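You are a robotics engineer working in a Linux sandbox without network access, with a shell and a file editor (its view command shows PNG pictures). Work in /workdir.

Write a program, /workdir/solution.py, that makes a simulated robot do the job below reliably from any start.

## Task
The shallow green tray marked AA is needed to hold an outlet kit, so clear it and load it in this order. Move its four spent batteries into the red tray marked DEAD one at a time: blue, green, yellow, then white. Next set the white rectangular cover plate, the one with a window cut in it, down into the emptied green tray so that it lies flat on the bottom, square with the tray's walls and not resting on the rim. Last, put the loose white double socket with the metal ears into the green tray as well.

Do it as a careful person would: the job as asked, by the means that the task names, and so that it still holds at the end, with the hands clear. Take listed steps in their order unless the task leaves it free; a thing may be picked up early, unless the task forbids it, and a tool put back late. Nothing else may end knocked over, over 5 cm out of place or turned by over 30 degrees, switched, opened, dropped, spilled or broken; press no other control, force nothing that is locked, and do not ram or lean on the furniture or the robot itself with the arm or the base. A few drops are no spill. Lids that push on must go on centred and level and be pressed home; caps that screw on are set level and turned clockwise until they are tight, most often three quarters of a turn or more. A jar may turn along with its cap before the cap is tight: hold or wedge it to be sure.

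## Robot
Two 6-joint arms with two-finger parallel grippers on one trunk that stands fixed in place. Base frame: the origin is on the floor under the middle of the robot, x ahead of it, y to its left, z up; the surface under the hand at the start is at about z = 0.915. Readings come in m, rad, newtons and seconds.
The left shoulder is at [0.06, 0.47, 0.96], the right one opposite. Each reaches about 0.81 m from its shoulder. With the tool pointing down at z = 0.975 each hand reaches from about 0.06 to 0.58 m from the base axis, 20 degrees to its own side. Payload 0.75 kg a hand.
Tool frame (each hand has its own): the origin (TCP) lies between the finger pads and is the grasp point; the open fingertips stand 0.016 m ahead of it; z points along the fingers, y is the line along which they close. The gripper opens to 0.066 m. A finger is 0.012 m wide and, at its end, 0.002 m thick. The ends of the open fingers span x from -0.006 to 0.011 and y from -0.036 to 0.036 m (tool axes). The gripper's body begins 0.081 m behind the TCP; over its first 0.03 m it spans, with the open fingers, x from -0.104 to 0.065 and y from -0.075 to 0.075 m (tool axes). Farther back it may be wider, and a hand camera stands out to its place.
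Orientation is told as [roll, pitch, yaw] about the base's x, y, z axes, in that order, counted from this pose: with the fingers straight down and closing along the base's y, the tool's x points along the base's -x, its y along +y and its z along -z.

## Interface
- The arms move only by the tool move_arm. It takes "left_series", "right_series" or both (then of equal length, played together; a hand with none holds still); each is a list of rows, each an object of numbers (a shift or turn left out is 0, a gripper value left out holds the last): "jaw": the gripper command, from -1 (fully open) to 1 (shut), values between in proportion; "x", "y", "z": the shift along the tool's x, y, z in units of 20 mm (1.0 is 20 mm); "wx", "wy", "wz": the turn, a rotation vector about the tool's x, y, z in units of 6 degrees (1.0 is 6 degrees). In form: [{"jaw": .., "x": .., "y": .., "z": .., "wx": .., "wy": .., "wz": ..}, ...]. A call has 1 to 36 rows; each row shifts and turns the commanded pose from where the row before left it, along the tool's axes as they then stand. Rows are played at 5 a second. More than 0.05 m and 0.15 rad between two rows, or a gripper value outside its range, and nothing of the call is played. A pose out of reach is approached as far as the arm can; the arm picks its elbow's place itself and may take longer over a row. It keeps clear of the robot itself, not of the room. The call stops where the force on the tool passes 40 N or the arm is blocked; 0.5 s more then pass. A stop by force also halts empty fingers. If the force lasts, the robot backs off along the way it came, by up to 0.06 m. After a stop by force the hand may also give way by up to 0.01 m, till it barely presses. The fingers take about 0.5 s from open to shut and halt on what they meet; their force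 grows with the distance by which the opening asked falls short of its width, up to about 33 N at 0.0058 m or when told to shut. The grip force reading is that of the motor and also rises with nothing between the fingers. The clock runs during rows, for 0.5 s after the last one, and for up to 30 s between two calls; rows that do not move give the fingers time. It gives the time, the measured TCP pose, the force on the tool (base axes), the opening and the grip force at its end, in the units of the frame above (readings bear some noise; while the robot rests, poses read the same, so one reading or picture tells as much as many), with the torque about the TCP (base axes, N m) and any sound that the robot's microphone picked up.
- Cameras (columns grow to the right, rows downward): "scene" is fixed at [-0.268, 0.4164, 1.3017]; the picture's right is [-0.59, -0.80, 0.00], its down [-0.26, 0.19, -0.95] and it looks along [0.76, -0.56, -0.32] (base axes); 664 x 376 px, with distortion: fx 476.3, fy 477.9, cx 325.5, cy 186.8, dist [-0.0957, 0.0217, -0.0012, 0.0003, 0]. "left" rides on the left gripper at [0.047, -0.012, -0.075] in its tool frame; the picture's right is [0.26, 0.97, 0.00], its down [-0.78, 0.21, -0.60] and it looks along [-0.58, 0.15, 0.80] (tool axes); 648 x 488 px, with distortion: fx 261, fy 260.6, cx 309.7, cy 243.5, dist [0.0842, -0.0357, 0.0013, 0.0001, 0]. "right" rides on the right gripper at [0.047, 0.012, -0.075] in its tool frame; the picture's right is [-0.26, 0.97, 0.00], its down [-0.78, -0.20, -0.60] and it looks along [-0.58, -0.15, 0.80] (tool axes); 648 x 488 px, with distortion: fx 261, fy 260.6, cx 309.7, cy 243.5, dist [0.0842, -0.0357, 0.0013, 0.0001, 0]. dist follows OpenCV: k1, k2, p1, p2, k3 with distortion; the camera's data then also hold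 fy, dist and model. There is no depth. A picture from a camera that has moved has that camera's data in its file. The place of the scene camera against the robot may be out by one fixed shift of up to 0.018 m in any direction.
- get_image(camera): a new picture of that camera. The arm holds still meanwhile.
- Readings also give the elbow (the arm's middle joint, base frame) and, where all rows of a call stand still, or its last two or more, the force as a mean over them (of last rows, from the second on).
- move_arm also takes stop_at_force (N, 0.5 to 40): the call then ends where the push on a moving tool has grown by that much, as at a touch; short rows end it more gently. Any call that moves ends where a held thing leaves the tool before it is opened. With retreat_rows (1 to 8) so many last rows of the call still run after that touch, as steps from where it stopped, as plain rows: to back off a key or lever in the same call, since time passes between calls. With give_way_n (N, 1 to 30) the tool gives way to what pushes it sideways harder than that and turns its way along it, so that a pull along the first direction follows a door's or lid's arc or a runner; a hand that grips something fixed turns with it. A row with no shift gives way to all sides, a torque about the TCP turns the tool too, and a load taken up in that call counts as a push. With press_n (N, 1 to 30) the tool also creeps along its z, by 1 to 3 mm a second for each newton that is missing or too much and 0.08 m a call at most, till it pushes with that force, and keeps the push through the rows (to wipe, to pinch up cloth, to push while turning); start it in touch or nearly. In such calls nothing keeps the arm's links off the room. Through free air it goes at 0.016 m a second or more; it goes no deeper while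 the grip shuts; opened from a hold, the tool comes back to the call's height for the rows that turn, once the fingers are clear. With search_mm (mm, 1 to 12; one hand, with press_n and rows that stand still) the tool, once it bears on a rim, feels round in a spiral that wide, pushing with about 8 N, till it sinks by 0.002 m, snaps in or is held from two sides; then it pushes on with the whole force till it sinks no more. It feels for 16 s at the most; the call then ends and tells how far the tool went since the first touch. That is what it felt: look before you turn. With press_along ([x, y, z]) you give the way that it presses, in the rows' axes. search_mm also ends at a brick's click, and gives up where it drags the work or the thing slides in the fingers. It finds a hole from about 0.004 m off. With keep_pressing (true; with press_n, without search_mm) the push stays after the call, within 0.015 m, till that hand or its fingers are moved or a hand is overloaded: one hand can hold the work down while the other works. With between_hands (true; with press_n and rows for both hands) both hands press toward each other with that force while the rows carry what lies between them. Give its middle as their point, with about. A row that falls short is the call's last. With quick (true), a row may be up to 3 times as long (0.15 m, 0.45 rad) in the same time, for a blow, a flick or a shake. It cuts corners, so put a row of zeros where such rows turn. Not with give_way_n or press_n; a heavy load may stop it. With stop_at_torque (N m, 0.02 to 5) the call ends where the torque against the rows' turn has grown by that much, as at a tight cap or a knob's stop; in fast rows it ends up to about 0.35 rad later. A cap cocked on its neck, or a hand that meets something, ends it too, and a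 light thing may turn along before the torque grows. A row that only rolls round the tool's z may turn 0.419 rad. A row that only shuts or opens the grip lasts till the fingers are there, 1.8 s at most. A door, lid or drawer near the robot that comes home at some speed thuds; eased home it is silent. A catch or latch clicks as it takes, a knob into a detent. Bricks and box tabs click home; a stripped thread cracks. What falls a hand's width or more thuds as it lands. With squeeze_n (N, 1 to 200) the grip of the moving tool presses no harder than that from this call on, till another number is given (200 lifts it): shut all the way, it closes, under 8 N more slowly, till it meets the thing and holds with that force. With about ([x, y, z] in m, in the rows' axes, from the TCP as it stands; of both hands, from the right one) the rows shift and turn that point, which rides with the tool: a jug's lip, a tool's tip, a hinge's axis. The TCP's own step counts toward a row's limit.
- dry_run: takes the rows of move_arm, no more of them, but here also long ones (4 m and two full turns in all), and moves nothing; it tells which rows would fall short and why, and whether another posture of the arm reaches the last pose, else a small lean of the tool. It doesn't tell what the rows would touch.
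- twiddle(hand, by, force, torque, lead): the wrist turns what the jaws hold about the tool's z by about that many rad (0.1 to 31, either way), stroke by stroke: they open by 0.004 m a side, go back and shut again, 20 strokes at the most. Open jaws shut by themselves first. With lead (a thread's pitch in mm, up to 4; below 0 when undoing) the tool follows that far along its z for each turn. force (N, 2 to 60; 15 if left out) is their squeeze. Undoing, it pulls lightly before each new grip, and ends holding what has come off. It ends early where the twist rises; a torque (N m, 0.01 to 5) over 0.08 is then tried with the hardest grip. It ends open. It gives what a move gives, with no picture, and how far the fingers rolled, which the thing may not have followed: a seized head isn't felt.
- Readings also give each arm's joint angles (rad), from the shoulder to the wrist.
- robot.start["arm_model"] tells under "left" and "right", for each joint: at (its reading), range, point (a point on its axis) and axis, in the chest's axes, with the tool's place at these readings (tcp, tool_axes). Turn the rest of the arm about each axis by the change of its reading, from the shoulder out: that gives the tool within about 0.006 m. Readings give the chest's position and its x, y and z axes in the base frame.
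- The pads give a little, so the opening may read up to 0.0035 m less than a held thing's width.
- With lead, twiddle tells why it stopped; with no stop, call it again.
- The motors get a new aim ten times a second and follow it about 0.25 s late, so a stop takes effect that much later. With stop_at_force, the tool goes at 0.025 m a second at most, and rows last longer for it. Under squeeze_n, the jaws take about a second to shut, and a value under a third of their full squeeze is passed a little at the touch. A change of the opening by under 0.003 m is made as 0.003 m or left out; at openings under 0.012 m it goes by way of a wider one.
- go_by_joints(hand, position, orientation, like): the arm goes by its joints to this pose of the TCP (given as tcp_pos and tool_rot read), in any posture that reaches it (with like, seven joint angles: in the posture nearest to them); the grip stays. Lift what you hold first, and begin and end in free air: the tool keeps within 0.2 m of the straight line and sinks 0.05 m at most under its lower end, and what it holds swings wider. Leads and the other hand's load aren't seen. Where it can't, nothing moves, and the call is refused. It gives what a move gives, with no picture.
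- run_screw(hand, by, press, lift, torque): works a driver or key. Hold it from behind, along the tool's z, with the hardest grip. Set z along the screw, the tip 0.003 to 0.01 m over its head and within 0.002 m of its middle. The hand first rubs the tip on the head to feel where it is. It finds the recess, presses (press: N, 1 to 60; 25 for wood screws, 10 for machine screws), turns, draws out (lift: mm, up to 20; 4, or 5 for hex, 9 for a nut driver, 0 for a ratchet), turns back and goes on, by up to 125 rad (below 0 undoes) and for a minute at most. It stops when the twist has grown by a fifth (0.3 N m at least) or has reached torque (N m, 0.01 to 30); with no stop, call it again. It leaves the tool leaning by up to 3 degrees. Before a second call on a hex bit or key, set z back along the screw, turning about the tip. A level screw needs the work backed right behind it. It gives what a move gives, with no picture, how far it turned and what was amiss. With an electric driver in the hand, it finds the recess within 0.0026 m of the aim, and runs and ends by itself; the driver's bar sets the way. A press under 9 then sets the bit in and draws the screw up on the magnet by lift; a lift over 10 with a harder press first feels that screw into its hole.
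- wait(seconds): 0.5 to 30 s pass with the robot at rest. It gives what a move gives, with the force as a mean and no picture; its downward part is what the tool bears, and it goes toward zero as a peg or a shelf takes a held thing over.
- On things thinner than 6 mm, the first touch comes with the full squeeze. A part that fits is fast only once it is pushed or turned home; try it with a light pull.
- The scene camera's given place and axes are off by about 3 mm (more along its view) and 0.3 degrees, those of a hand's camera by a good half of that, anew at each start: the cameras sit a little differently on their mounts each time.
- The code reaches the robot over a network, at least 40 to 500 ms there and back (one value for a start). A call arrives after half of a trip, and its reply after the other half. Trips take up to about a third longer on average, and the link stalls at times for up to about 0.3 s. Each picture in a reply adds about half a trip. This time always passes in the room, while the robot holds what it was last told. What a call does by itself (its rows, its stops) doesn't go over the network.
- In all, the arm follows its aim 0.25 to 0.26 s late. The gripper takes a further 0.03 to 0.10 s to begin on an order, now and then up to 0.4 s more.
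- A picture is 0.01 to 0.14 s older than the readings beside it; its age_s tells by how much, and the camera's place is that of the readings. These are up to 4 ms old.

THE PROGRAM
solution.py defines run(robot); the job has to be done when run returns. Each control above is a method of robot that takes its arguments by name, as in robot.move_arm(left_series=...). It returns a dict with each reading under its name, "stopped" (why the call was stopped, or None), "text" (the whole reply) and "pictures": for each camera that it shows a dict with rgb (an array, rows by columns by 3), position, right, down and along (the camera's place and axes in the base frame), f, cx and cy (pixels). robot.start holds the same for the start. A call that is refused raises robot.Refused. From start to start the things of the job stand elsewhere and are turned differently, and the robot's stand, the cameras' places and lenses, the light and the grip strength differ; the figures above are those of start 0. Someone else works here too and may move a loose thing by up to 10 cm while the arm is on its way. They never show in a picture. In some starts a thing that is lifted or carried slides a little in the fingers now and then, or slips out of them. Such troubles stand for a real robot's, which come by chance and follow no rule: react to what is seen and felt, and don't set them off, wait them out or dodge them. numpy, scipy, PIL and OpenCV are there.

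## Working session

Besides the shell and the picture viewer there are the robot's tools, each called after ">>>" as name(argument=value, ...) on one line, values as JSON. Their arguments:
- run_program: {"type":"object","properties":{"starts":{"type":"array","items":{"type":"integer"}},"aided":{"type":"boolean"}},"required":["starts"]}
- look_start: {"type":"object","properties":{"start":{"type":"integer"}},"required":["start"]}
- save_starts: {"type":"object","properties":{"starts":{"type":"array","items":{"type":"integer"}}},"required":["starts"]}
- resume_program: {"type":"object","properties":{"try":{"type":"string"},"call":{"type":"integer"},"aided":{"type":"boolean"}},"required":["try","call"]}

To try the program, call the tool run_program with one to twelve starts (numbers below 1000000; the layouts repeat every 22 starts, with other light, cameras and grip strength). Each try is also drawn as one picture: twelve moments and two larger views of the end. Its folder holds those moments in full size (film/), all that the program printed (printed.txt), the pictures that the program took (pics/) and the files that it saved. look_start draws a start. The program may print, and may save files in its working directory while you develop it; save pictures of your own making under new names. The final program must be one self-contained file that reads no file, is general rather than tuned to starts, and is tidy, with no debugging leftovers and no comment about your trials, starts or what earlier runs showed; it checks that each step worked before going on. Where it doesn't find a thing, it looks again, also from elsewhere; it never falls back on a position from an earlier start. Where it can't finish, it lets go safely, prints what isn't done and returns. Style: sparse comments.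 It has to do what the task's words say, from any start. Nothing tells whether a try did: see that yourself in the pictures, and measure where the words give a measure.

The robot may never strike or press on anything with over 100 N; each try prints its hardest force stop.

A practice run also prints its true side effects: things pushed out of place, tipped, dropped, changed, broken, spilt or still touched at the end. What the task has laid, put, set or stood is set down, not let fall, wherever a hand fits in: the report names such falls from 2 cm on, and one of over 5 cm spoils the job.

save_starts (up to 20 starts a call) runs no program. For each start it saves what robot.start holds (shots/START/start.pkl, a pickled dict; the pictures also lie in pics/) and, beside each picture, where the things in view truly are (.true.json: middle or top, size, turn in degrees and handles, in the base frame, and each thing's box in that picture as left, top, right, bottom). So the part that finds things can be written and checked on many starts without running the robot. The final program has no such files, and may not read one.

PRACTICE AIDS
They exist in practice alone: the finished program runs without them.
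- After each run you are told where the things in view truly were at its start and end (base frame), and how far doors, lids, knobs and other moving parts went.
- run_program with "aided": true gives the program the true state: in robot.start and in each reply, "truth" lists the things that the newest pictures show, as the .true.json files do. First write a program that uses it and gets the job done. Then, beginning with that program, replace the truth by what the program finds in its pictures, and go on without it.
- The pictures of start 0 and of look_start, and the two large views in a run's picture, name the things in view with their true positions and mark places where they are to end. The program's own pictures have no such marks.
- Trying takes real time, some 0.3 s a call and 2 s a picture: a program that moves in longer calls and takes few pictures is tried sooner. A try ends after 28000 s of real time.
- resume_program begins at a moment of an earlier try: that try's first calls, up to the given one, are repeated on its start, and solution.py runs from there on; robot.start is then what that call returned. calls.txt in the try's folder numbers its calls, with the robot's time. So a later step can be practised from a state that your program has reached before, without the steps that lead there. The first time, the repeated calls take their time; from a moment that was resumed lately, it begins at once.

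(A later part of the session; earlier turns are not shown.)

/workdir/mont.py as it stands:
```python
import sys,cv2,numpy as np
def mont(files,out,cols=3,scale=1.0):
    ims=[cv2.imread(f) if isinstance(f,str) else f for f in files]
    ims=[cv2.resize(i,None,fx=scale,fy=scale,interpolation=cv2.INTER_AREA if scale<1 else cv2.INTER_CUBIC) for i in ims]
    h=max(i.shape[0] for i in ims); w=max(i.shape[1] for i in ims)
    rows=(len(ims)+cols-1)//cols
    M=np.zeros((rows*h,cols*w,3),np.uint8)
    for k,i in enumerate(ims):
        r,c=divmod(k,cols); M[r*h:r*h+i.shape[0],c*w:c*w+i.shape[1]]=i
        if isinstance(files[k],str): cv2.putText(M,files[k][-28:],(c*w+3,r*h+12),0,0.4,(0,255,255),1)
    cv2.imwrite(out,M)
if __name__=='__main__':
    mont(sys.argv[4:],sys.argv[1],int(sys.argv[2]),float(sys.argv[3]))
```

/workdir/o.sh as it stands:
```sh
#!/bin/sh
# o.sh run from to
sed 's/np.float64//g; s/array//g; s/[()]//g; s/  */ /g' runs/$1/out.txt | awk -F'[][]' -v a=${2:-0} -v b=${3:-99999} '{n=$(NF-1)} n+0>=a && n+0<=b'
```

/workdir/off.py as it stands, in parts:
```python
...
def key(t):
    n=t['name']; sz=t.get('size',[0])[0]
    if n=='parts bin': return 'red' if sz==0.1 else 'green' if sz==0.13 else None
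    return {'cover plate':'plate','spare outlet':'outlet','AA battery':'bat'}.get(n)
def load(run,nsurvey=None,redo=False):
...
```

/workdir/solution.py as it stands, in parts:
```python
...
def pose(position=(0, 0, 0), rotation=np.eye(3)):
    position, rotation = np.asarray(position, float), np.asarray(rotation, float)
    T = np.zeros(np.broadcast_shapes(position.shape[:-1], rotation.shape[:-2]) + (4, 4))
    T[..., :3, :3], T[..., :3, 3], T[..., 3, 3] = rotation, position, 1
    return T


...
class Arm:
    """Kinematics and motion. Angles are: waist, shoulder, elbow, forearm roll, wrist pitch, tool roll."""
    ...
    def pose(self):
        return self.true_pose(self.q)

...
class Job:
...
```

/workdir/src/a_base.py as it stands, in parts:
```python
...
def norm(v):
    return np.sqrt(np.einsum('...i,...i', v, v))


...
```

>>> run_program(starts=[22,23,24,26,28,29,30,31,32,33,34,35], aided=true)

```text
start 22: the program ran to its end; ended at 459 s after 200 calls; force stops 0; side effects: none; picture: runs/014_start22/film.png
truly, at the start (base frame, m): AA battery middle [0.456, 0.039, 0.926], turned 121.0 degrees; parts bin middle [0.348, 0.23, 0.935], turned 42.0 degrees; AA battery middle [0.48, 0.054, 0.926], turned 121.0 degrees; AA battery middle [0.504, 0.069, 0.926], turned 121.0 degrees; AA battery middle [0.528, 0.083, 0.926], turned 121.0 degrees; cover plate middle [0.374, -0.092, 0.917], turned -62.0 degrees; aa bin top [0.49, 0.061, 0.919], turned 31.0 degrees; spare outlet middle [0.338, -0.001, 0.928], turned -92.0 degrees; parts bin middle [0.49, 0.061, 0.926], turned 31.0 degrees; wiring box middle [0.59, 0.2, 0.95], turned -5.0 degrees; outlet tester middle [0.581, -0.067, 0.933], turned -70.0 degrees; nine volt battery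 middle [0.58, -0.19, 0.923], turned -90.0 degrees; voltage pen middle [0.576, 0.357, 0.925], turned -86.0 degrees; battery tester slider middle [0.62, 0.038, 0.942], slid to -0.0 (shut 0.0, open 0.024); battery tester middle [0.63, 0.08, 0.93], turned -90.0 degrees
truly, at the end (base frame, m): AA battery middle [0.404, 0.219, 0.926], turned 134.0 degrees; parts bin middle [0.39, 0.197, 0.935], turned 39.0 degrees; AA battery middle [0.369, 0.192, 0.926], turned 125.0 degrees; AA battery middle [0.4, 0.195, 0.926], turned 125.0 degrees; AA battery middle [0.392, 0.17, 0.933], turned 43.0 degrees; cover plate middle [0.493, 0.06, 0.921], turned -58.0 degrees; aa bin top [0.49, 0.061, 0.919], turned 31.0 degrees; spare outlet middle [0.49, 0.06, 0.937], turned -71.0 degrees; parts bin middle [0.49, 0.061, 0.926], turned 31.0 degrees; voltage pen middle [0.576, 0.357, 0.925], turned -86.0 degrees; splicing stand middle [0.61, -0.34, 0.932], turned -10.0 degrees; warm white light bulb middle [0.657, -0.486, 0.942], turned -90.0 degrees; wiring box middle [0.59, 0.2, 0.95], turned -5.0 degrees; parts bin middle [0.66, -0.52, 0.93], turned -90.0 degrees; nine volt battery middle [0.58, -0.19, 0.923], turned -90.0 degrees
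truly, parts that move: battery tester slider slides from 0 (shut) to 24 (open) mm: -0 at the start, -0 to -0 on the way, -0 at the end; smoke alarm test button slides from 0 (shut) to 3 (open) mm: -0 at the start, -0 to -0 on the way, -0 at the end; label printer print key slides from 0 (shut) to 3 (open) mm: -0 at the start, -0 to -0 on the way, -0 at the end; voltage pen power key slides from 0 (shut) to 3 (open) mm: -0 at the start, -0 to -0 on the way, -0 at the end; label printer word dial turns from 0 (shut) to 140 (open) degrees: 0 at the start, 0 to 0 on the way, 0 at the end; label printer switch turns from -7 (shut) to 7 (open) degrees: -7 at the start, -7 to -7 on the way, -7 at the end
All done. [199]
real 816 s, cpu 60 s

start 23: the program ran to its end; ended at 385 s after 201 calls; force stops 0; side effects: none; picture: runs/014_start23/film.png
truly, at the start (base frame, m): AA battery middle [0.387, -0.073, 0.926], turned 119.0 degrees; parts bin middle [0.415, 0.195, 0.935], turned -16.0 degrees; AA battery middle [0.412, -0.06, 0.926], turned 119.0 degrees; AA battery middle [0.436, -0.046, 0.926], turned 119.0 degrees; AA battery middle [0.461, -0.032, 0.926], turned 119.0 degrees; cover plate middle [0.482, -0.211, 0.917], turned -38.0 degrees; aa bin top [0.422, -0.053, 0.919], turned 29.0 degrees; spare outlet middle [0.311, 0.096, 0.928], turned 78.0 degrees; parts bin middle [0.422, -0.053, 0.926], turned 29.0 degrees; outlet tester middle [0.581, -0.067, 0.933], turned -70.0 degrees; wiring box middle [0.59, 0.2, 0.95], turned -5.0 degrees; nine volt battery middle [0.58, -0.19, 0.923], turned -90.0 degrees; battery tester slider middle [0.62, 0.038, 0.942], slid to -0.0 (shut 0.0, open 0.024); battery tester middle [0.63, 0.08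, 0.93], turned -90.0 degrees
truly, at the end (base frame, m): AA battery middle [0.403, 0.17, 0.926], turned 154.0 degrees; parts bin middle [0.416, 0.197, 0.935], turned -16.0 degrees; AA battery middle [0.447, 0.187, 0.926], turned 87.0 degrees; AA battery middle [0.407, 0.194, 0.926], turned 158.0 degrees; cover plate middle [0.424, -0.055, 0.921], turned -60.0 degrees; aa bin top [0.422, -0.054, 0.919], turned 29.0 degrees; spare outlet middle [0.421, -0.05, 0.937], turned 101.0 degrees; parts bin middle [0.422, -0.054, 0.926], turned 29.0 degrees; voltage pen power key middle [0.572, 0.41, 0.937], slid to -0.0 (shut 0.0, open 0.003); voltage pen middle [0.576, 0.357, 0.925], turned -86.0 degrees; splicing stand middle [0.61, -0.34, 0.932], turned -10.0 degrees; warm white light bulb middle [0.657, -0.486, 0.942], turned -90.0 degrees; wiring box middle [0.59, 0.2, 0.95], turned -5.0 degrees; parts bin middle [0.66, -0.52, 0.93], turned -90.0 degrees; nine volt battery middle [0.58, -0.19, 0.923], turned -90.0 degrees
truly, parts that move: battery tester slider slides from 0 (shut) to 24 (open) mm: -0 at the start, -0 to -0 on the way, -0 at the end; voltage pen power key slides from 0 (shut) to 3 (open) mm: -0 at the start, -0 to -0 on the way, -0 at the end; smoke alarm test button slides from 0 (shut) to 3 (open) mm: -0 at the start, -0 to -0 on the way, -0 at the end; label printer print key slides from 0 (shut) to 3 (open) mm: -0 at the start, -0 to -0 on the way, -0 at the end; label printer word dial turns from 0 (shut) to 140 (open) degrees: 0 at the start, 0 to 0 on the way, 0 at the end; label printer switch turns from -7 (shut) to 7 (open) degrees: -7 at the start, -7 to -7 on the way, -7 at the end
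All done. [200]
real 728 s, cpu 46 s

start 24: the program ran to its end; ended at 401 s after 201 calls; force stops 0; side effects: none; picture: runs/014_start24/film.png
truly, at the start (base frame, m): AA battery middle [0.413, 0.146, 0.926], turned 26.0 degrees; parts bin middle [0.4, 0.261, 0.935], turned 173.0 degrees; AA battery middle [0.425, 0.121, 0.926], turned 26.0 degrees; AA battery middle [0.437, 0.095, 0.926], turned 26.0 degrees; AA battery middle [0.449, 0.07, 0.926], turned 26.0 degrees; cover plate middle [0.302, -0.163, 0.917], turned 161.0 degrees; aa bin top [0.431, 0.11, 0.919], turned -64.0 degrees; spare outlet middle [0.251, 0.103, 0.928], turned -155.0 degrees; parts bin middle [0.431, 0.11, 0.926], turned -64.0 degrees; wiring box middle [0.54, 0.25, 0.95], turned -5.0 degrees; warm white light bulb middle [0.607, -0.436, 0.942], turned -90.0 degrees; battery tester slider middle [0.57, 0.088, 0.942], slid to -0.0 (shut 0.0, open 0.024); voltage pen middle [0.526, 0.407, 0.925], turned -86.0 degrees; battery tester middle [0.58, 0.13, 0.93], turned -90.0 degrees; daylight bulb middle [0.613, -0.504, 0.942], turned -90.0 degrees; parts bin middle [0.61, -0.47, 0.93], turned -90.0 degrees
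truly, at the end (base frame, m): AA battery middle [0.405, 0.285, 0.926], turned -7.0 degrees; parts bin middle [0.402, 0.263, 0.935], turned 172.0 degrees; AA battery middle [0.383, 0.234, 0.926], turned -13.0 degrees; AA battery middle [0.402, 0.264, 0.926], turned -8.0 degrees; AA battery middle [0.4, 0.249, 0.926], turned -9.0 degrees; cover plate middle [0.436, 0.109, 0.921], turned -154.0 degrees; aa bin top [0.431, 0.109, 0.919], turned -64.0 degrees; spare outlet middle [0.431, 0.108, 0.937], turned -167.0 degrees; parts bin middle [0.431, 0.109, 0.926], turned -64.0 degrees; voltage pen middle [0.526, 0.407, 0.925], turned -86.0 degrees; warm white light bulb middle [0.607, -0.436, 0.942], turned -90.0 degrees; wiring box middle [0.54, 0.25, 0.95], turned -5.0 degrees; splicing stand middle [0.56, -0.29, 0.932], turned -10.0 degrees; parts bin middle [0.61, -0.47, 0.93], turned -90.0 degrees; daylight bulb middle [0.613, -0.504, 0.942], turned -90.0 degrees; label printer print key middle [0.67, 0.32, 0.967], slid to -0.0 (shut 0.0, open 0.003)
truly, parts that move: battery tester slider slides from 0 (shut) to 24 (open) mm: -0 at the start, -0 to -0 on the way, -0 at the end; label printer print key slides from 0 (shut) to 3 (open) mm: -0 at the start, -0 to -0 on the way, -0 at the end; smoke alarm test button slides from 0 (shut) to 3 (open) mm: -0 at the start, -0 to -0 on the way, -0 at the end; label printer lid turns from 0 (shut) to 100 (open) degrees: -0 at the start, -0 to -0 on the way, -0 at the end; voltage pen power key slides from 0 (shut) to 3 (open) mm: -0 at the start, -0 to -0 on the way, -0 at the end; label printer word dial turns from 0 (shut) to 140 (open) degrees: 0 at the start, 0 to 0 on the way, 0 at the end; label printer switch turns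 from -7 (shut) to 7 (open) degrees: -7 at the start, -7 to -7 on the way, -7 at the end
All done. [200]
real 724 s, cpu 61 s

start 26: the program ran to its end; ended at 445 s after 202 calls; force stops 0; side effects: none; picture: runs/014_start26/film.png
truly, at the start (base frame, m): AA battery middle [0.488, -0.011, 0.926], turned -96.0 degrees; parts bin middle [0.308, 0.193, 0.935], turned -92.0 degrees; AA battery middle [0.46, -0.009, 0.926], turned -96.0 degrees; AA battery middle [0.432, -0.006, 0.926], turned -96.0 degrees; AA battery middle [0.404, -0.003, 0.926], turned -96.0 degrees; cover plate middle [0.276, -0.258, 0.917], turned -139.0 degrees; aa bin top [0.448, -0.008, 0.919], turned 174.0 degrees; spare outlet middle [0.268, 0.066, 0.928], turned -53.0 degrees; parts bin middle [0.448, -0.008, 0.926], turned 174.0 degrees; outlet tester middle [0.531, -0.117, 0.933], turned -70.0 degrees; wiring box middle [0.54, 0.15, 0.95], turned -5.0 degrees; battery tester slider middle [0.57, -0.012, 0.942], slid to -0.0 (shut 0.0, open 0.024); nine volt battery middle [0.53, -0.24, 0.923], turned -90.0 degrees; battery tester middle [0.58, 0.03, 0.93], turned -90.0 degrees; voltage pen middle [0.526, 0.307, 0.925], turned -86.0 degrees; voltage pen power key middle [0.522, 0.36, 0.937], slid to -0.0 (shut 0.0, open 0.003)
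truly, at the end (base frame, m): AA battery middle [0.308, 0.219, 0.926], turned 7.0 degrees; parts bin middle [0.308, 0.196, 0.935], turned -92.0 degrees; AA battery middle [0.306, 0.163, 0.926], turned -9.0 degrees; AA battery middle [0.318, 0.2, 0.926], turned -5.0 degrees; AA battery middle [0.307, 0.186, 0.926], turned 172.0 degrees; cover plate middle [0.447, -0.009, 0.921], turned -96.0 degrees; aa bin top [0.448, -0.008, 0.919], turned 174.0 degrees; spare outlet middle [0.449, -0.012, 0.937], turned -81.0 degrees; parts bin middle [0.448, -0.008, 0.926], turned 174.0 degrees; voltage pen power key middle [0.522, 0.36, 0.937], slid to -0.0 (shut 0.0, open 0.003); voltage pen middle [0.526, 0.307, 0.925], turned -86.0 degrees; splicing stand middle [0.56, -0.39, 0.932], turned -10.0 degrees; warm white light bulb middle [0.607, -0.536, 0.942], turned -90.0 degrees; nine volt battery middle [0.53, -0.24, 0.923], turned -90.0 degrees; parts bin middle [0.61, -0.57, 0.93], turned -90.0 degrees; smoke alarm test button middle [0.62, -0.28, 0.945], slid to -0.0 (shut 0.0, open 0.003)
truly, parts that move: battery tester slider slides from 0 (shut) to 24 (open) mm: -0 at the start, -0 to -0 on the way, -0 at the end; voltage pen power key slides from 0 (shut) to 3 (open) mm: -0 at the start, -0 to -0 on the way, -0 at the end; smoke alarm test button slides from 0 (shut) to 3 (open) mm: -0 at the start, -0 to -0 on the way, -0 at the end; label printer print key slides from 0 (shut) to 3 (open) mm: -0 at the start, -0 to -0 on the way, -0 at the end; label printer word dial turns from 0 (shut) to 140 (open) degrees: 0 at the start, 0 to 0 on the way, 0 at the end; label printer lid turns from 0 (shut) to 100 (open) degrees: -0 at the start, -0 to -0 on the way, -0 at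 the end; label printer switch turns from -7 (shut) to 7 (open) degrees: -7 at the start, -7 to -7 on the way, -7 at the end
All done. [201]
real 822 s, cpu 57 s

start 28: the program ran to its end; ended at 495 s after 212 calls; force stops 0; side effects: none; picture: runs/014_start28/film.png
truly, at the start (base frame, m): AA battery middle [0.43, 0.123, 0.926], turned 90.0 degrees; parts bin middle [0.368, 0.303, 0.935], turned 132.0 degrees; AA battery middle [0.458, 0.123, 0.926], turned 90.0 degrees; AA battery middle [0.486, 0.123, 0.926], turned 90.0 degrees; AA battery middle [0.514, 0.123, 0.926], turned 90.0 degrees; cover plate middle [0.444, -0.119, 0.917], turned 121.0 degrees; aa bin top [0.47, 0.124, 0.919], turned 0.0 degrees; spare outlet middle [0.287, -0.033, 0.928], turned -172.0 degrees; parts bin middle [0.47, 0.124, 0.926], turned 0.0 degrees; wiring box middle [0.59, 0.2, 0.95], turned -5.0 degrees; outlet tester middle [0.581, -0.067, 0.933], turned -70.0 degrees; voltage pen middle [0.576, 0.357, 0.925], turned -86.0 degrees; nine volt battery middle [0.58, -0.19, 0.923], turned -90.0 degrees; voltage pen power key middle [0.572, 0.41, 0.937], slid to -0.0 (shut 0.0, open 0.003); battery tester slider middle [0.62, 0.038, 0.942], slid to -0.0 (shut 0.0, open 0.024); battery tester middle [0.63, 0.08, 0.93], turned -90.0 degrees
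truly, at the end (base frame, m): AA battery middle [0.433, 0.26, 0.926], turned 132.0 degrees; parts bin middle [0.432, 0.248, 0.935], turned 132.0 degrees; AA battery middle [0.409, 0.248, 0.926], turned 130.0 degrees; AA battery middle [0.45, 0.223, 0.926], turned -149.0 degrees; AA battery middle [0.452, 0.267, 0.926], turned -48.0 degrees; cover plate middle [0.471, 0.126, 0.921], turned -90.0 degrees; aa bin top [0.469, 0.124, 0.919], turned 0.0 degrees; spare outlet middle [0.469, 0.125, 0.937], turned -101.0 degrees; parts bin middle [0.469, 0.124, 0.926], turned 0.0 degrees; voltage pen middle [0.576, 0.357, 0.925], turned -86.0 degrees; splicing stand middle [0.61, -0.34, 0.932], turned -10.0 degrees; warm white light bulb middle [0.657, -0.486, 0.942], turned -90.0 degrees; wiring box middle [0.59, 0.2, 0.95], turned -5.0 degrees
truly, parts that move: voltage pen power key slides from 0 (shut) to 3 (open) mm: -0 at the start, -0 to -0 on the way, -0 at the end; battery tester slider slides from 0 (shut) to 24 (open) mm: -0 at the start, -0 to -0 on the way, -0 at the end; smoke alarm test button slides from 0 (shut) to 3 (open) mm: -0 at the start, -0 to -0 on the way, -0 at the end; label printer print key slides from 0 (shut) to 3 (open) mm: -0 at the start, -0 to -0 on the way, -0 at the end; label printer word dial turns from 0 (shut) to 140 (open) degrees: 0 at the start, 0 to 0 on the way, 0 at the end; label printer switch turns from -7 (shut) to 7 (open) degrees: -7 at the start, -7 to -7 on the way, -7 at the end
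All done. [211]
real 902 s, cpu 69 s

start 29: the program ran to its end; ended at 558 s after 251 calls; force stops 0; side effects: none; picture: runs/014_start29/film.png
truly, at the start (base frame, m): AA battery middle [0.359, -0.024, 0.926], turned 87.0 degrees; parts bin middle [0.387, 0.124, 0.935], turned -139.0 degrees; AA battery middle [0.387, -0.026, 0.926], turned 87.0 degrees; AA battery middle [0.415, -0.028, 0.926], turned 87.0 degrees; AA battery middle [0.443, -0.029, 0.926], turned 87.0 degrees; cover plate middle [0.326, -0.203, 0.917], turned -144.0 degrees; aa bin top [0.399, -0.026, 0.919], turned -3.0 degrees; spare outlet middle [0.277, 0.139, 0.928], turned 173.0 degrees; parts bin middle [0.399, -0.026, 0.926], turned -3.0 degrees; outlet tester middle [0.531, -0.117, 0.933], turned -70.0 degrees; nine volt battery middle [0.53, -0.24, 0.923], turned -90.0 degrees; wiring box middle [0.54, 0.15, 0.95], turned -5.0 degrees; battery tester slider middle [0.57, -0.012, 0.942], slid to -0.0 (shut 0.0, open 0.024); smoke alarm test button middle [0.62, -0.28, 0.945], slid to -0.0 (shut 0.0, open 0.003); battery tester middle [0.58, 0.03, 0.93], turned -90.0 degrees; voltage pen middle [0.526, 0.307, 0.925], turned -86.0 degrees
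truly, at the end (base frame, m): AA battery middle [0.368, 0.139, 0.926], turned 42.0 degrees; parts bin middle [0.386, 0.123, 0.935], turned -138.0 degrees; AA battery middle [0.406, 0.131, 0.926], turned 135.0 degrees; AA battery middle [0.372, 0.094, 0.926], turned 128.0 degrees; AA battery middle [0.389, 0.11, 0.926], turned 131.0 degrees; cover plate middle [0.4, -0.028, 0.921], turned 88.0 degrees; aa bin top [0.399, -0.026, 0.919], turned -3.0 degrees; spare outlet middle [0.399, -0.026, 0.937], turned -108.0 degrees; parts bin middle [0.399, -0.026, 0.926], turned -3.0 degrees; voltage pen power key middle [0.522, 0.36, 0.937], slid to -0.0 (shut 0.0, open 0.003); voltage pen middle [0.526, 0.307, 0.925], turned -86.0 degrees; splicing stand middle [0.56, -0.39, 0.932], turned -10.0 degrees; warm white light bulb middle [0.607, -0.536, 0.942], turned -90.0 degrees; nine volt battery middle [0.53, -0.24, 0.923], turned -90.0 degrees; parts bin middle [0.61, -0.57, 0.93], turned -90.0 degrees; smoke alarm test button middle [0.62, -0.28, 0.945], slid to -0.0 (shut 0.0, open 0.003)
truly, parts that move: battery tester slider slides from 0 (shut) to 24 (open) mm: -0 at the start, -0 to -0 on the way, -0 at the end; smoke alarm test button slides from 0 (shut) to 3 (open) mm: -0 at the start, -0 to -0 on the way, -0 at the end; label printer print key slides from 0 (shut) to 3 (open) mm: -0 at the start, -0 to -0 on the way, -0 at the end; voltage pen power key slides from 0 (shut) to 3 (open) mm: -0 at the start, -0 to -0 on the way, -0 at the end; label printer word dial turns from 0 (shut) to 140 (open) degrees: 0 at the start, 0 to 0 on the way, 0 at the end; label printer lid turns from 0 (shut) to 100 (open) degrees: -0 at the start, -0 to -0 on the way, -0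 at the end; label printer switch turns from -7 (shut) to 7 (open) degrees: -7 at the start, -7 to -7 on the way, -7 at the end
STOPPED stopped in row 24 (right hand): the held thing left the tool; the comm [163]
Trying again: the cover plate is not in the fingers. [163]
STOPPED stopped in row 10 (right hand): the held thing left the tool; the comm [187]
Trying again: the cover plate is not in the fingers. [187]
All done. [250]
real 990 s, cpu 71 s

start 30: the program ran to its end; ended at 456 s after 238 calls; force stops 0; side effects: none; picture: runs/014_start30/film.png
truly, at the start (base frame, m): AA battery middle [0.451, 0.048, 0.926], turned 81.0 degrees; parts bin middle [0.47, 0.28, 0.935], turned -60.0 degrees; AA battery middle [0.479, 0.043, 0.926], turned 81.0 degrees; AA battery middle [0.506, 0.039, 0.926], turned 81.0 degrees; AA battery middle [0.534, 0.034, 0.926], turned 81.0 degrees; cover plate middle [0.376, -0.242, 0.917], turned -66.0 degrees; aa bin top [0.491, 0.042, 0.919], turned -9.0 degrees; spare outlet middle [0.358, 0.101, 0.928], turned 4.0 degrees; parts bin middle [0.491, 0.042, 0.926], turned -9.0 degrees; outlet tester middle [0.581, -0.067, 0.933], turned -70.0 degrees; nine volt battery middle [0.58, -0.19, 0.923], turned -90.0 degrees; wiring box middle [0.59, 0.2, 0.95], turned -5.0 degrees; battery tester slider middle [0.62, 0.038, 0.942], slid to -0.0 (shut 0.0, open 0.024); battery tester middle [0.63, 0.08, 0.93], turned -90.0 degrees
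truly, at the end (base frame, m): parts bin middle [0.47, 0.28, 0.935], turned -60.0 degrees; cover plate middle [0.492, 0.045, 0.921], turned 81.0 degrees; aa bin top [0.491, 0.042, 0.919], turned -9.0 degrees; spare outlet middle [0.491, 0.043, 0.937], turned 67.0 degrees; parts bin middle [0.491, 0.042, 0.926], turned -9.0 degrees; voltage pen middle [0.576, 0.357, 0.925], turned -86.0 degrees; splicing stand middle [0.61, -0.34, 0.932], turned -10.0 degrees; battery pack middle [0.61, 0.6, 0.941], turned -90.0 degrees; warm white light bulb middle [0.657, -0.486, 0.942], turned -90.0 degrees; wiring box middle [0.59, 0.2, 0.95], turned -5.0 degrees; parts bin middle [0.66, -0.52, 0.93], turned -90.0 degrees; nine volt battery middle [0.58, -0.19, 0.923], turned -90.0 degrees
truly, parts that move: battery tester slider slides from 0 (shut) to 24 (open) mm: -0 at the start, -0 to -0 on the way, -0 at the end; smoke alarm test button slides from 0 (shut) to 3 (open) mm: -0 at the start, -0 to -0 on the way, -0 at the end; label printer print key slides from 0 (shut) to 3 (open) mm: -0 at the start, -0 to -0 on the way, -0 at the end; voltage pen power key slides from 0 (shut) to 3 (open) mm: -0 at the start, -0 to -0 on the way, -0 at the end; label printer word dial turns from 0 (shut) to 140 (open) degrees: 0 at the start, 0 to 0 on the way, 0 at the end; label printer switch turns from -7 (shut) to 7 (open) degrees: -7 at the start, -7 to -7 on the way, -7 at the end
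Trying again: the cover plate has moved. [173]
All done. [237]
real 824 s, cpu 64 s

start 31: the program ran to its end; ended at 404 s after 215 calls; force stops 0; side effects: none; picture: runs/014_start31/film.png
truly, at the start (base frame, m): AA battery middle [0.398, -0.072, 0.926], turned 92.0 degrees; parts bin middle [0.311, 0.078, 0.935], turned 155.0 degrees; AA battery middle [0.426, -0.071, 0.926], turned 92.0 degrees; AA battery middle [0.454, -0.07, 0.926], turned 92.0 degrees; AA battery middle [0.482, -0.069, 0.926], turned 92.0 degrees; cover plate middle [0.351, -0.27, 0.917], turned -34.0 degrees; aa bin top [0.438, -0.07, 0.919], turned 2.0 degrees; spare outlet middle [0.303, -0.051, 0.928], turned 174.0 degrees; parts bin middle [0.438, -0.07, 0.926], turned 2.0 degrees; battery pack middle [0.56, 0.45, 0.941], turned -90.0 degrees; outlet tester middle [0.531, -0.217, 0.933], turned -70.0 degrees; shade carton middle [0.61, 0.735, 1.065], turned -90.0 degrees; plaid scarf middle [0.613, 0.745, 1.094], its own corners [[0.498, 0.877, 0.918], [0.491, 0.612, 0.92], [0.719, 0.607, 0.918], [0.712, 0.84, 0.918]], 31% lying open; voltage pen middle [0.526, 0.207, 0.925], turned -86.0 degrees; nine volt battery middle [0.53, -0.34, 0.923], turned -90.0 degrees; battery tester slider middle [0.57, -0.112, 0.942], slid to -0.0 (shut 0.0, open 0.024)
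truly, at the end (base frame, m): AA battery middle [0.335, 0.058, 0.926], turned 60.0 degrees; parts bin middle [0.312, 0.077, 0.935], turned 155.0 degrees; AA battery middle [0.31, 0.109, 0.926], turned -15.0 degrees; AA battery middle [0.285, 0.077, 0.926], turned 68.0 degrees; AA battery middle [0.312, 0.075, 0.926], turned -116.0 degrees; cover plate middle [0.44, -0.071, 0.921], turned -87.0 degrees; aa bin top [0.44, -0.07, 0.919], turned 2.0 degrees; spare outlet middle [0.438, -0.071, 0.937], turned 104.0 degrees; parts bin middle [0.44, -0.07, 0.926], turned 2.0 degrees; nine volt battery middle [0.53, -0.34, 0.923], turned -90.0 degrees; battery pack middle [0.56, 0.45, 0.941], turned -90.0 degrees; splicing stand middle [0.56, -0.49, 0.932], turned -10.0 degrees; outlet tester middle [0.531, -0.217, 0.933], turned -70.0 degrees; smoke alarm test button middle [0.62, -0.38, 0.945], slid to -0.0 (shut 0.0, open 0.003); voltage pen middle [0.526, 0.207, 0.925], turned -86.0 degrees; warm white light bulb middle [0.607, -0.636, 0.942], turned -90.0 degrees
truly, parts that move: battery tester slider slides from 0 (shut) to 24 (open) mm: -0 at the start, -0 to -0 on the way, -0 at the end; smoke alarm test button slides from 0 (shut) to 3 (open) mm: -0 at the start, -0 to -0 on the way, -0 at the end; label printer print key slides from 0 (shut) to 3 (open) mm: -0 at the start, -0 to -0 on the way, -0 at the end; label printer word dial turns from 0 (shut) to 140 (open) degrees: 0 at the start, 0 to 0 on the way, 0 at the end; label printer switch turns from -7 (shut) to 7 (open) degrees: -7 at the start, -7 to -7 on the way, -7 at the end; voltage pen power key slides from 0 (shut) to 3 (open) mm: -0 at the start, -0 to -0 on the way, -0 at the end
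STOPPED stopped in row 9 (right hand): the held thing left the tool; the comma [155]
Trying again: the cover plate is not in the fingers. [155]
All done. [214]
real 740 s, cpu 60 s

start 32: the program ran to its end; ended at 453 s after 219 calls; force stops 0; side effects: none; picture: runs/014_start32/film.png
truly, at the start (base frame, m): AA battery middle [0.45, 0.085, 0.926], turned 42.0 degrees; parts bin middle [0.403, 0.287, 0.935], turned 57.0 degrees; AA battery middle [0.468, 0.064, 0.926], turned 42.0 degrees; AA battery middle [0.487, 0.043, 0.926], turned 42.0 degrees; AA battery middle [0.505, 0.022, 0.926], turned 42.0 degrees; cover plate middle [0.344, -0.138, 0.917], turned 125.0 degrees; aa bin top [0.477, 0.055, 0.919], turned -48.0 degrees; spare outlet middle [0.344, 0.096, 0.928], turned -3.0 degrees; parts bin middle [0.477, 0.055, 0.926], turned -48.0 degrees; wiring box middle [0.59, 0.2, 0.95], turned -5.0 degrees; voltage pen middle [0.576, 0.357, 0.925], turned -86.0 degrees; battery tester slider middle [0.62, 0.038, 0.942], slid to -0.0 (shut 0.0, open 0.024); battery tester middle [0.63, 0.08, 0.93], turned -90.0 degrees; warm white light bulb middle [0.657, -0.486, 0.942], turned -90.0 degrees; splicing stand middle [0.61, -0.34, 0.932], turned -10.0 degrees; outlet tester middle [0.581, -0.067, 0.933], turned -70.0 degrees
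truly, at the end (base frame, m): AA battery middle [0.376, 0.304, 0.926], turned 56.0 degrees; parts bin middle [0.403, 0.287, 0.935], turned 57.0 degrees; AA battery middle [0.399, 0.265, 0.926], turned 148.0 degrees; AA battery middle [0.414, 0.29, 0.926], turned 144.0 degrees; cover plate middle [0.481, 0.054, 0.921], turned -138.0 degrees; aa bin top [0.478, 0.054, 0.919], turned -48.0 degrees; spare outlet middle [0.476, 0.054, 0.937], turned 53.0 degrees; parts bin middle [0.478, 0.054, 0.926], turned -48.0 degrees; voltage pen middle [0.576, 0.357, 0.925], turned -86.0 degrees; splicing stand middle [0.61, -0.34, 0.932], turned -10.0 degrees; warm white light bulb middle [0.657, -0.486, 0.942], turned -90.0 degrees; wiring box middle [0.59, 0.2, 0.95], turned -5.0 degrees; parts bin middle [0.66, -0.52, 0.93], turned -90.0 degrees
truly, parts that move: battery tester slider slides from 0 (shut) to 24 (open) mm: -0 at the start, -0 to -0 on the way, -0 at the end; label printer print key slides from 0 (shut) to 3 (open) mm: -0 at the start, -0 to -0 on the way, -0 at the end; voltage pen power key slides from 0 (shut) to 3 (open) mm: -0 at the start, -0 to -0 on the way, -0 at the end; smoke alarm test button slides from 0 (shut) to 3 (open) mm: -0 at the start, -0 to -0 on the way, -0 at the end; label printer word dial turns from 0 (shut) to 140 (open) degrees: 0 at the start, 0 to 0 on the way, 0 at the end; label printer switch turns from -7 (shut) to 7 (open) degrees: -7 at the start, -7 to -7 on the way, -7 at the end
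All done. [218]
real 823 s, cpu 65 s

start 33: the program ran to its end; ended at 516 s after 242 calls; force stops 0; side effects: none; picture: runs/014_start33/film.png
truly, at the start (base frame, m): AA battery middle [0.415, -0.068, 0.926], turned 59.0 degrees; parts bin middle [0.364, 0.069, 0.935], turned 58.0 degrees; AA battery middle [0.439, -0.083, 0.926], turned 59.0 degrees; AA battery middle [0.463, -0.097, 0.926], turned 59.0 degrees; AA battery middle [0.487, -0.111, 0.926], turned 59.0 degrees; cover plate middle [0.371, -0.275, 0.917], turned 105.0 degrees; aa bin top [0.45, -0.088, 0.919], turned -31.0 degrees; spare outlet middle [0.298, -0.09, 0.928], turned -38.0 degrees; parts bin middle [0.45, -0.088, 0.926], turned -31.0 degrees; outlet tester middle [0.531, -0.217, 0.933], turned -70.0 degrees; wiring box middle [0.54, 0.05, 0.95], turned -5.0 degrees; battery tester slider middle [0.57, -0.112, 0.942], slid to -0.0 (shut 0.0, open 0.024); voltage pen middle [0.526, 0.207, 0.925], turned -86.0 degrees; nine volt battery middle [0.53, -0.34, 0.923], turned -90.0 degrees; voltage pen power key middle [0.522, 0.26, 0.937], slid to -0.0 (shut 0.0, open 0.003); battery tester middle [0.58, -0.07, 0.93], turned -90.0 degrees
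truly, at the end (base frame, m): AA battery middle [0.389, 0.094, 0.926], turned 142.0 degrees; parts bin middle [0.362, 0.067, 0.935], turned 58.0 degrees; AA battery middle [0.361, 0.068, 0.926], turned 57.0 degrees; cover plate middle [0.452, -0.088, 0.921], turned 61.0 degrees; aa bin top [0.451, -0.087, 0.919], turned -30.0 degrees; spare outlet middle [0.449, -0.086, 0.937], turned -109.0 degrees; parts bin middle [0.451, -0.087, 0.926], turned -30.0 degrees; nine volt battery middle [0.53, -0.34, 0.923], turned -90.0 degrees; battery pack middle [0.56, 0.45, 0.941], turned -90.0 degrees; splicing stand middle [0.56, -0.49, 0.932], turned -10.0 degrees; outlet tester middle [0.531, -0.217, 0.933], turned -70.0 degrees; smoke alarm test button middle [0.62, -0.38, 0.945], slid to -0.0 (shut 0.0, open 0.003); voltage pen middle [0.526, 0.207, 0.925], turned -86.0 degrees; warm white light bulb middle [0.607, -0.636, 0.942], turned -90.0 degrees; smoke alarm middle [0.65, -0.38, 0.93], turned -90.0 degrees; nine volt battery middle [0.674, -0.38, 0.953], turned -90.0 degrees
truly, parts that move: battery tester slider slides from 0 (shut) to 24 (open) mm: -0 at the start, -0 to -0 on the way, -0 at the end; voltage pen power key slides from 0 (shut) to 3 (open) mm: -0 at the start, -0 to -0 on the way, -0 at the end; smoke alarm test button slides from 0 (shut) to 3 (open) mm: -0 at the start, -0 to -0 on the way, -0 at the end; label printer print key slides from 0 (shut) to 3 (open) mm: -0 at the start, -0 to -0 on the way, -0 at the end; label printer word dial turns from 0 (shut) to 140 (open) degrees: 0 at the start, 0 to 0 on the way, 0 at the end; label printer switch turns from -7 (shut) to 7 (open) degrees: -7 at the start, -7 to -7 on the way, -7 at the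 end
All done. [241]
real 962 s, cpu 66 s

start 34: the program ran to its end; ended at 404 s after 212 calls; force stops 0; side effects: none; picture: runs/014_start34/film.png
truly, at the start (base frame, m): AA battery middle [0.344, -0.054, 0.926], turned 119.0 degrees; parts bin middle [0.354, 0.217, 0.935], turned -69.0 degrees; AA battery middle [0.369, -0.041, 0.926], turned 119.0 degrees; AA battery middle [0.393, -0.027, 0.926], turned 119.0 degrees; AA battery middle [0.418, -0.014, 0.926], turned 119.0 degrees; cover plate middle [0.358, -0.207, 0.917], turned -20.0 degrees; aa bin top [0.379, -0.034, 0.919], turned 29.0 degrees; spare outlet middle [0.294, 0.094, 0.928], turned 64.0 degrees; parts bin middle [0.379, -0.034, 0.926], turned 29.0 degrees; outlet tester middle [0.531, -0.117, 0.933], turned -70.0 degrees; nine volt battery middle [0.53, -0.24, 0.923], turned -90.0 degrees; wiring box middle [0.54, 0.15, 0.95], turned -5.0 degrees; battery tester slider middle [0.57, -0.012, 0.942], slid to -0.0 (shut 0.0, open 0.024); smoke alarm test button middle [0.62, -0.28, 0.945], slid to -0.0 (shut 0.0, open 0.003); voltage pen middle [0.526, 0.307, 0.925], turned -86.0 degrees; battery tester middle [0.58, 0.03, 0.93], turned -90.0 degrees
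truly, at the end (base frame, m): AA battery middle [0.373, 0.233, 0.926], turned 117.0 degrees; parts bin middle [0.356, 0.215, 0.935], turned -69.0 degrees; AA battery middle [0.355, 0.184, 0.935], turned 23.0 degrees; cover plate middle [0.38, -0.036, 0.921], turned -61.0 degrees; aa bin top [0.379, -0.034, 0.919], turned 29.0 degrees; spare outlet middle [0.38, -0.034, 0.937], turned 106.0 degrees; parts bin middle [0.379, -0.034, 0.926], turned 29.0 degrees; voltage pen middle [0.526, 0.307, 0.925], turned -86.0 degrees; battery pack middle [0.56, 0.55, 0.941], turned -90.0 degrees; splicing stand middle [0.56, -0.39, 0.932], turned -10.0 degrees; warm white light bulb middle [0.607, -0.536, 0.942], turned -90.0 degrees; nine volt battery middle [0.53, -0.24, 0.923], turned -90.0 degrees; parts bin middle [0.61, -0.57, 0.93], turned -90.0 degrees; smoke alarm test button middle [0.62, -0.28, 0.945], slid to -0.0 (shut 0.0, open 0.003); daylight bulb middle [0.613, -0.604, 0.942], turned -90.0 degrees; wiring box middle [0.54, 0.15, 0.95], turned -5.0 degrees
truly, parts that move: battery tester slider slides from 0 (shut) to 24 (open) mm: -0 at the start, -0 to -0 on the way, -0 at the end; smoke alarm test button slides from 0 (shut) to 3 (open) mm: -0 at the start, -0 to -0 on the way, -0 at the end; voltage pen power key slides from 0 (shut) to 3 (open) mm: -0 at the start, -0 to -0 on the way, -0 at the end; label printer print key slides from 0 (shut) to 3 (open) mm: -0 at the start, -0 to -0 on the way, -0 at the end; peninsula drawer unit top drawer slides from 0 (shut) to 420 (open) mm: 0 at the start, 0 to 0 on the way, 0 at the end; label printer word dial turns from 0 (shut) to 140 (open) degrees: 0 at the start, 0 to 0 on the way, 0 at the end; label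 printer switch turns from -7 (shut) to 7 (open) degrees: -7 at the start, -7 to -7 on the way, -7 at the end; label printer lid turns from 0 (shut) to 100 (open) degrees: -0 at the start, -0 to -0 on the way, -0 at the end
All done. [211]
real 746 s, cpu 61 s

start 35: the program ran to its end; ended at 591 s after 276 calls; force stops 0; side effects: none; picture: runs/014_start35/film.png
truly, at the start (base frame, m): AA battery middle [0.409, -0.06, 0.926], turned 0.0 degrees; parts bin middle [0.382, 0.128, 0.935], turned 71.0 degrees; AA battery middle [0.409, -0.088, 0.926], turned 0.0 degrees; AA battery middle [0.409, -0.116, 0.926], turned 0.0 degrees; AA battery middle [0.409, -0.144, 0.926], turned 0.0 degrees; cover plate middle [0.265, -0.259, 0.917], turned 171.0 degrees; aa bin top [0.41, -0.1, 0.919], turned -90.0 degrees; spare outlet middle [0.299, -0.086, 0.928], turned -117.0 degrees; parts bin middle [0.41, -0.1, 0.926], turned -90.0 degrees; outlet tester middle [0.531, -0.217, 0.933], turned -70.0 degrees; battery pack middle [0.56, 0.45, 0.941], turned -90.0 degrees; nine volt battery middle [0.53, -0.34, 0.923], turned -90.0 degrees; battery tester slider middle [0.57, -0.112, 0.942], slid to -0.0 (shut 0.0, open 0.024); voltage pen power key middle [0.522, 0.26, 0.937], slid to -0.0 (shut 0.0, open 0.003); battery tester middle [0.58, -0.07, 0.93], turned -90.0 degrees; voltage pen middle [0.526, 0.207, 0.925], turned -86.0 degrees
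truly, at the end (base frame, m): AA battery middle [0.416, 0.196, 0.926], turned 70.0 degrees; parts bin middle [0.441, 0.189, 0.935], turned 71.0 degrees; AA battery middle [0.463, 0.172, 0.926], turned 65.0 degrees; AA battery middle [0.431, 0.193, 0.926], turned -112.0 degrees; AA battery middle [0.442, 0.184, 0.926], turned 67.0 degrees; cover plate middle [0.415, -0.1, 0.921], turned 180.0 degrees; aa bin top [0.411, -0.101, 0.919], turned -90.0 degrees; spare outlet middle [0.412, -0.102, 0.937], turned -13.0 degrees; parts bin middle [0.411, -0.101, 0.926], turned -90.0 degrees; nine volt battery middle [0.53, -0.34, 0.923], turned -90.0 degrees; battery pack middle [0.56, 0.45, 0.941], turned -90.0 degrees; splicing stand middle [0.56, -0.49, 0.932], turned -10.0 degrees; voltage pen power key middle [0.522, 0.26, 0.937], slid to -0.0 (shut 0.0, open 0.003); outlet tester middle [0.531, -0.217, 0.933], turned -70.0 degrees; smoke alarm test button middle [0.62, -0.38, 0.945], slid to -0.0 (shut 0.0, open 0.003); voltage pen middle [0.526, 0.207, 0.925], turned -86.0 degrees
truly, parts that move: battery tester slider slides from 0 (shut) to 24 (open) mm: -0 at the start, -0 to -0 on the way, -0 at the end; voltage pen power key slides from 0 (shut) to 3 (open) mm: -0 at the start, -0 to -0 on the way, -0 at the end; label printer print key slides from 0 (shut) to 3 (open) mm: -0 at the start, -0 to -0 on the way, -0 at the end; label printer word dial turns from 0 (shut) to 140 (open) degrees: 0 at the start, 0 to 0 on the way, 0 at the end; smoke alarm test button slides from 0 (shut) to 3 (open) mm: -0 at the start, -0 to -0 on the way, -0 at the end; label printer switch turns from -7 (shut) to 7 (open) degrees: -7 at the start, -7 to -7 on the way, -7 at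 the end
Trying again: the fingers missed the yellow battery. [111]
All done. [275]
real 1079 s, cpu 70 s
```

```bash
cd /workdir && cat > chk.py <<'E'
"""Truth check of aided runs: most batteries seen in the red tray at once, red/green tray jumps."""
import pickle,glob,sys,numpy as np
from off import key
for d in sorted(glob.glob('/workdir/runs/'+sys.argv[1]+'_*')):
    log=pickle.load(open(d+'/log.pkl','rb')); last={}; most=0; jumps=[]
    for i,(k,kw,o) in enumerate(log):
        T=[t for t in o.get('truth') or [] if key(t) and 'centre' in t]
        for t in T:
            n=key(t)
            if n in('red','green'):
                if n in last:
                    dd=np.linalg.norm(np.subtract(t['centre'],last[n]['centre']))
                    if dd>.0035: jumps.append('%s@%d %.0fmm %.0fdeg'%(n,i,dd*1e3,(t['yaw']-last[n]['yaw']+180)%360-180))
                last[n]=t
        if 'red' in last: most=max(most,len({tuple(t['centre']) for t in T if key(t)=='bat' and np.linalg.norm(np.subtract(t['centre'],last['red']['centre']))<.045 and t['centre'][2]<.945}))
    print(d[14:],'in red:',most,jumps)
E
export OMP_NUM_THREADS=1; python3 chk.py '01[34]'; ./o.sh 014_start35 95 122 | cut -c1-110
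```

```text
013_start14 in red: 4 []
013_start16 in red: 4 []
013_start17 in red: 4 []
013_start18 in red: 4 []
013_start19 in red: 4 []
013_start20 in red: 4 []
013_start3 in red: 4 ['red@8 60mm 1deg', 'red@9 24mm -1deg']
013_start5 in red: 4 []
014_start22 in red: 4 ['red@22 53mm -3deg']
014_start23 in red: 4 []
014_start24 in red: 4 []
014_start26 in red: 4 []
014_start28 in red: 4 ['red@22 58mm 0deg', 'red@23 28mm 0deg']
014_start29 in red: 4 []
014_start30 in red: 4 []
014_start31 in red: 4 []
014_start32 in red: 4 []
014_start33 in red: 4 ['red@58 4mm 0deg']
014_start34 in red: 4 ['red@60 4mm 0deg', 'red@88 4mm 0deg']
014_start35 in red: 4 ['red@10 85mm 0deg']
#follow yellow battery 1.0 1.0 [0.5 0.3 0. ] [98]
#near [-0.1 1.3 -0.9] [102]
#lower 0 [ 0.9 -0.8 2.8] [-0.5 -0.2 -0. ] [105]
#lower 2.8 [ 1.4 -1.2 2.7] [-0.6 -0.4 0.3] [106]
#closed 0.0 [ 2.7 -3.8 14.1] [108]
Trying again: the fingers missed the yellow battery. [111]
#view left [3.2, 3.8] [ 0.393 -0.108 1.017] [111]
#find green tray 1.0, 1.0, [ 0.4118, -0.1014, 0.926 ], 89.5, 0.0 [115]
#find yellow battery 1.0, 1.0, [ 0.411 , -0.1277, 0.926 ], 1.8, 0.0 [115]
#find white battery 1.0, 1.0, [ 0.4106, -0.1459, 0.926 ], -0.3, 0.0 [115]
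#pick yellow battery right 7.9 w 0.048 0.0559 lean 6 [[ 1. -0.57 -0.12 0.06 -0.44 -0. ]] [115]
#follow yellow battery 1.0 1.0 [0.2 0.8 0. ] [119]
#near [-1. 0.3 0.6] [121]
#lower 0 [-1.5 -0.1 0.2] [-0.2 0.1 0.2] [122]
```

View /workdir/runs/014_start30/film.png

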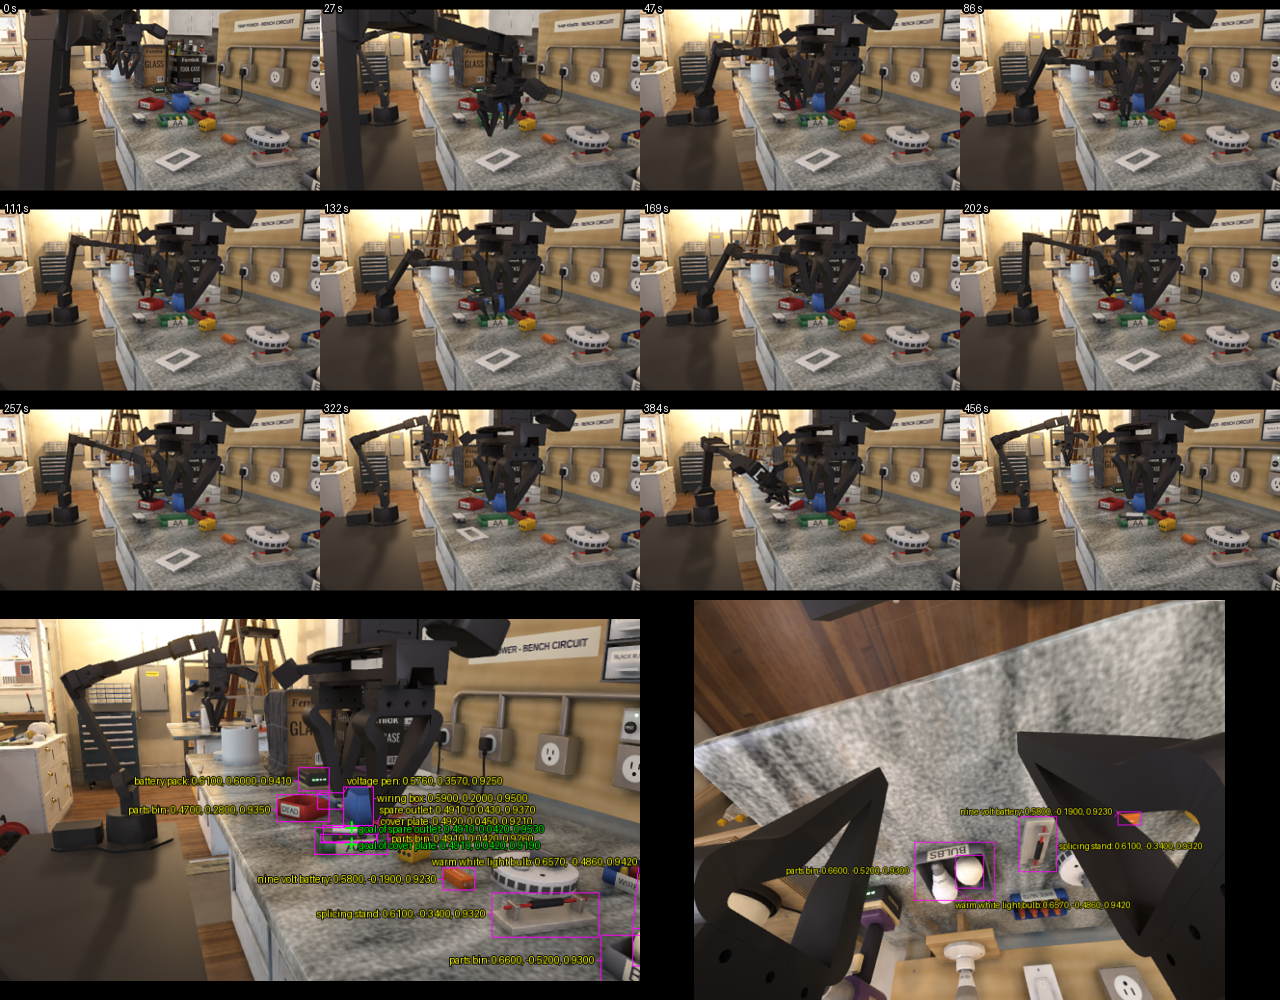

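```bash
cd /workdir && cp -r src src_014 && cat > devdrop.py <<'E'


# ---- development only: lets go of loads in mid-carry, to exercise the recovery
_rng = np.random.default_rng(int(_time.time() * 1000) % 2 ** 31)
_drops = {'cover plate': 1, 'socket': 2}
_jobs = []
_init = Job.__init__
def _new_init(self, robot):
    _init(self, robot); _jobs.append(self)
Job.__init__ = _new_init
_play = Arm.play
def _new_play(self, targets, jaw=None, **options):
    job = _jobs[-1] if _jobs else None
    if job and job.load and _drops.get(job.load.thing.name) and len(targets) > 6 and _rng.random() < 0.45:
        k = int(_rng.integers(len(targets) // 2, len(targets)))
        if targets[k][2, 3] > 0.96 and not _play(self, targets[:k + 1]):
            _drops[job.load.thing.name] -= 1
            hold = self.command
            _play(self, [hold] * 2, job.load.width + 0.004); _play(self, [hold] * 2, 0)
            print('TEST DROP', job.load.thing.name[-6:], round(self.pose[2, 3], 3))
            self.command = None
            return 'test drop'
    return _play(self, targets, jaw, **options)
Arm.play = _new_play
E
cat src/*.py devlog.py devdrop.py > solution.py && python3 -c "import solution" && echo built
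```

```text
built
```

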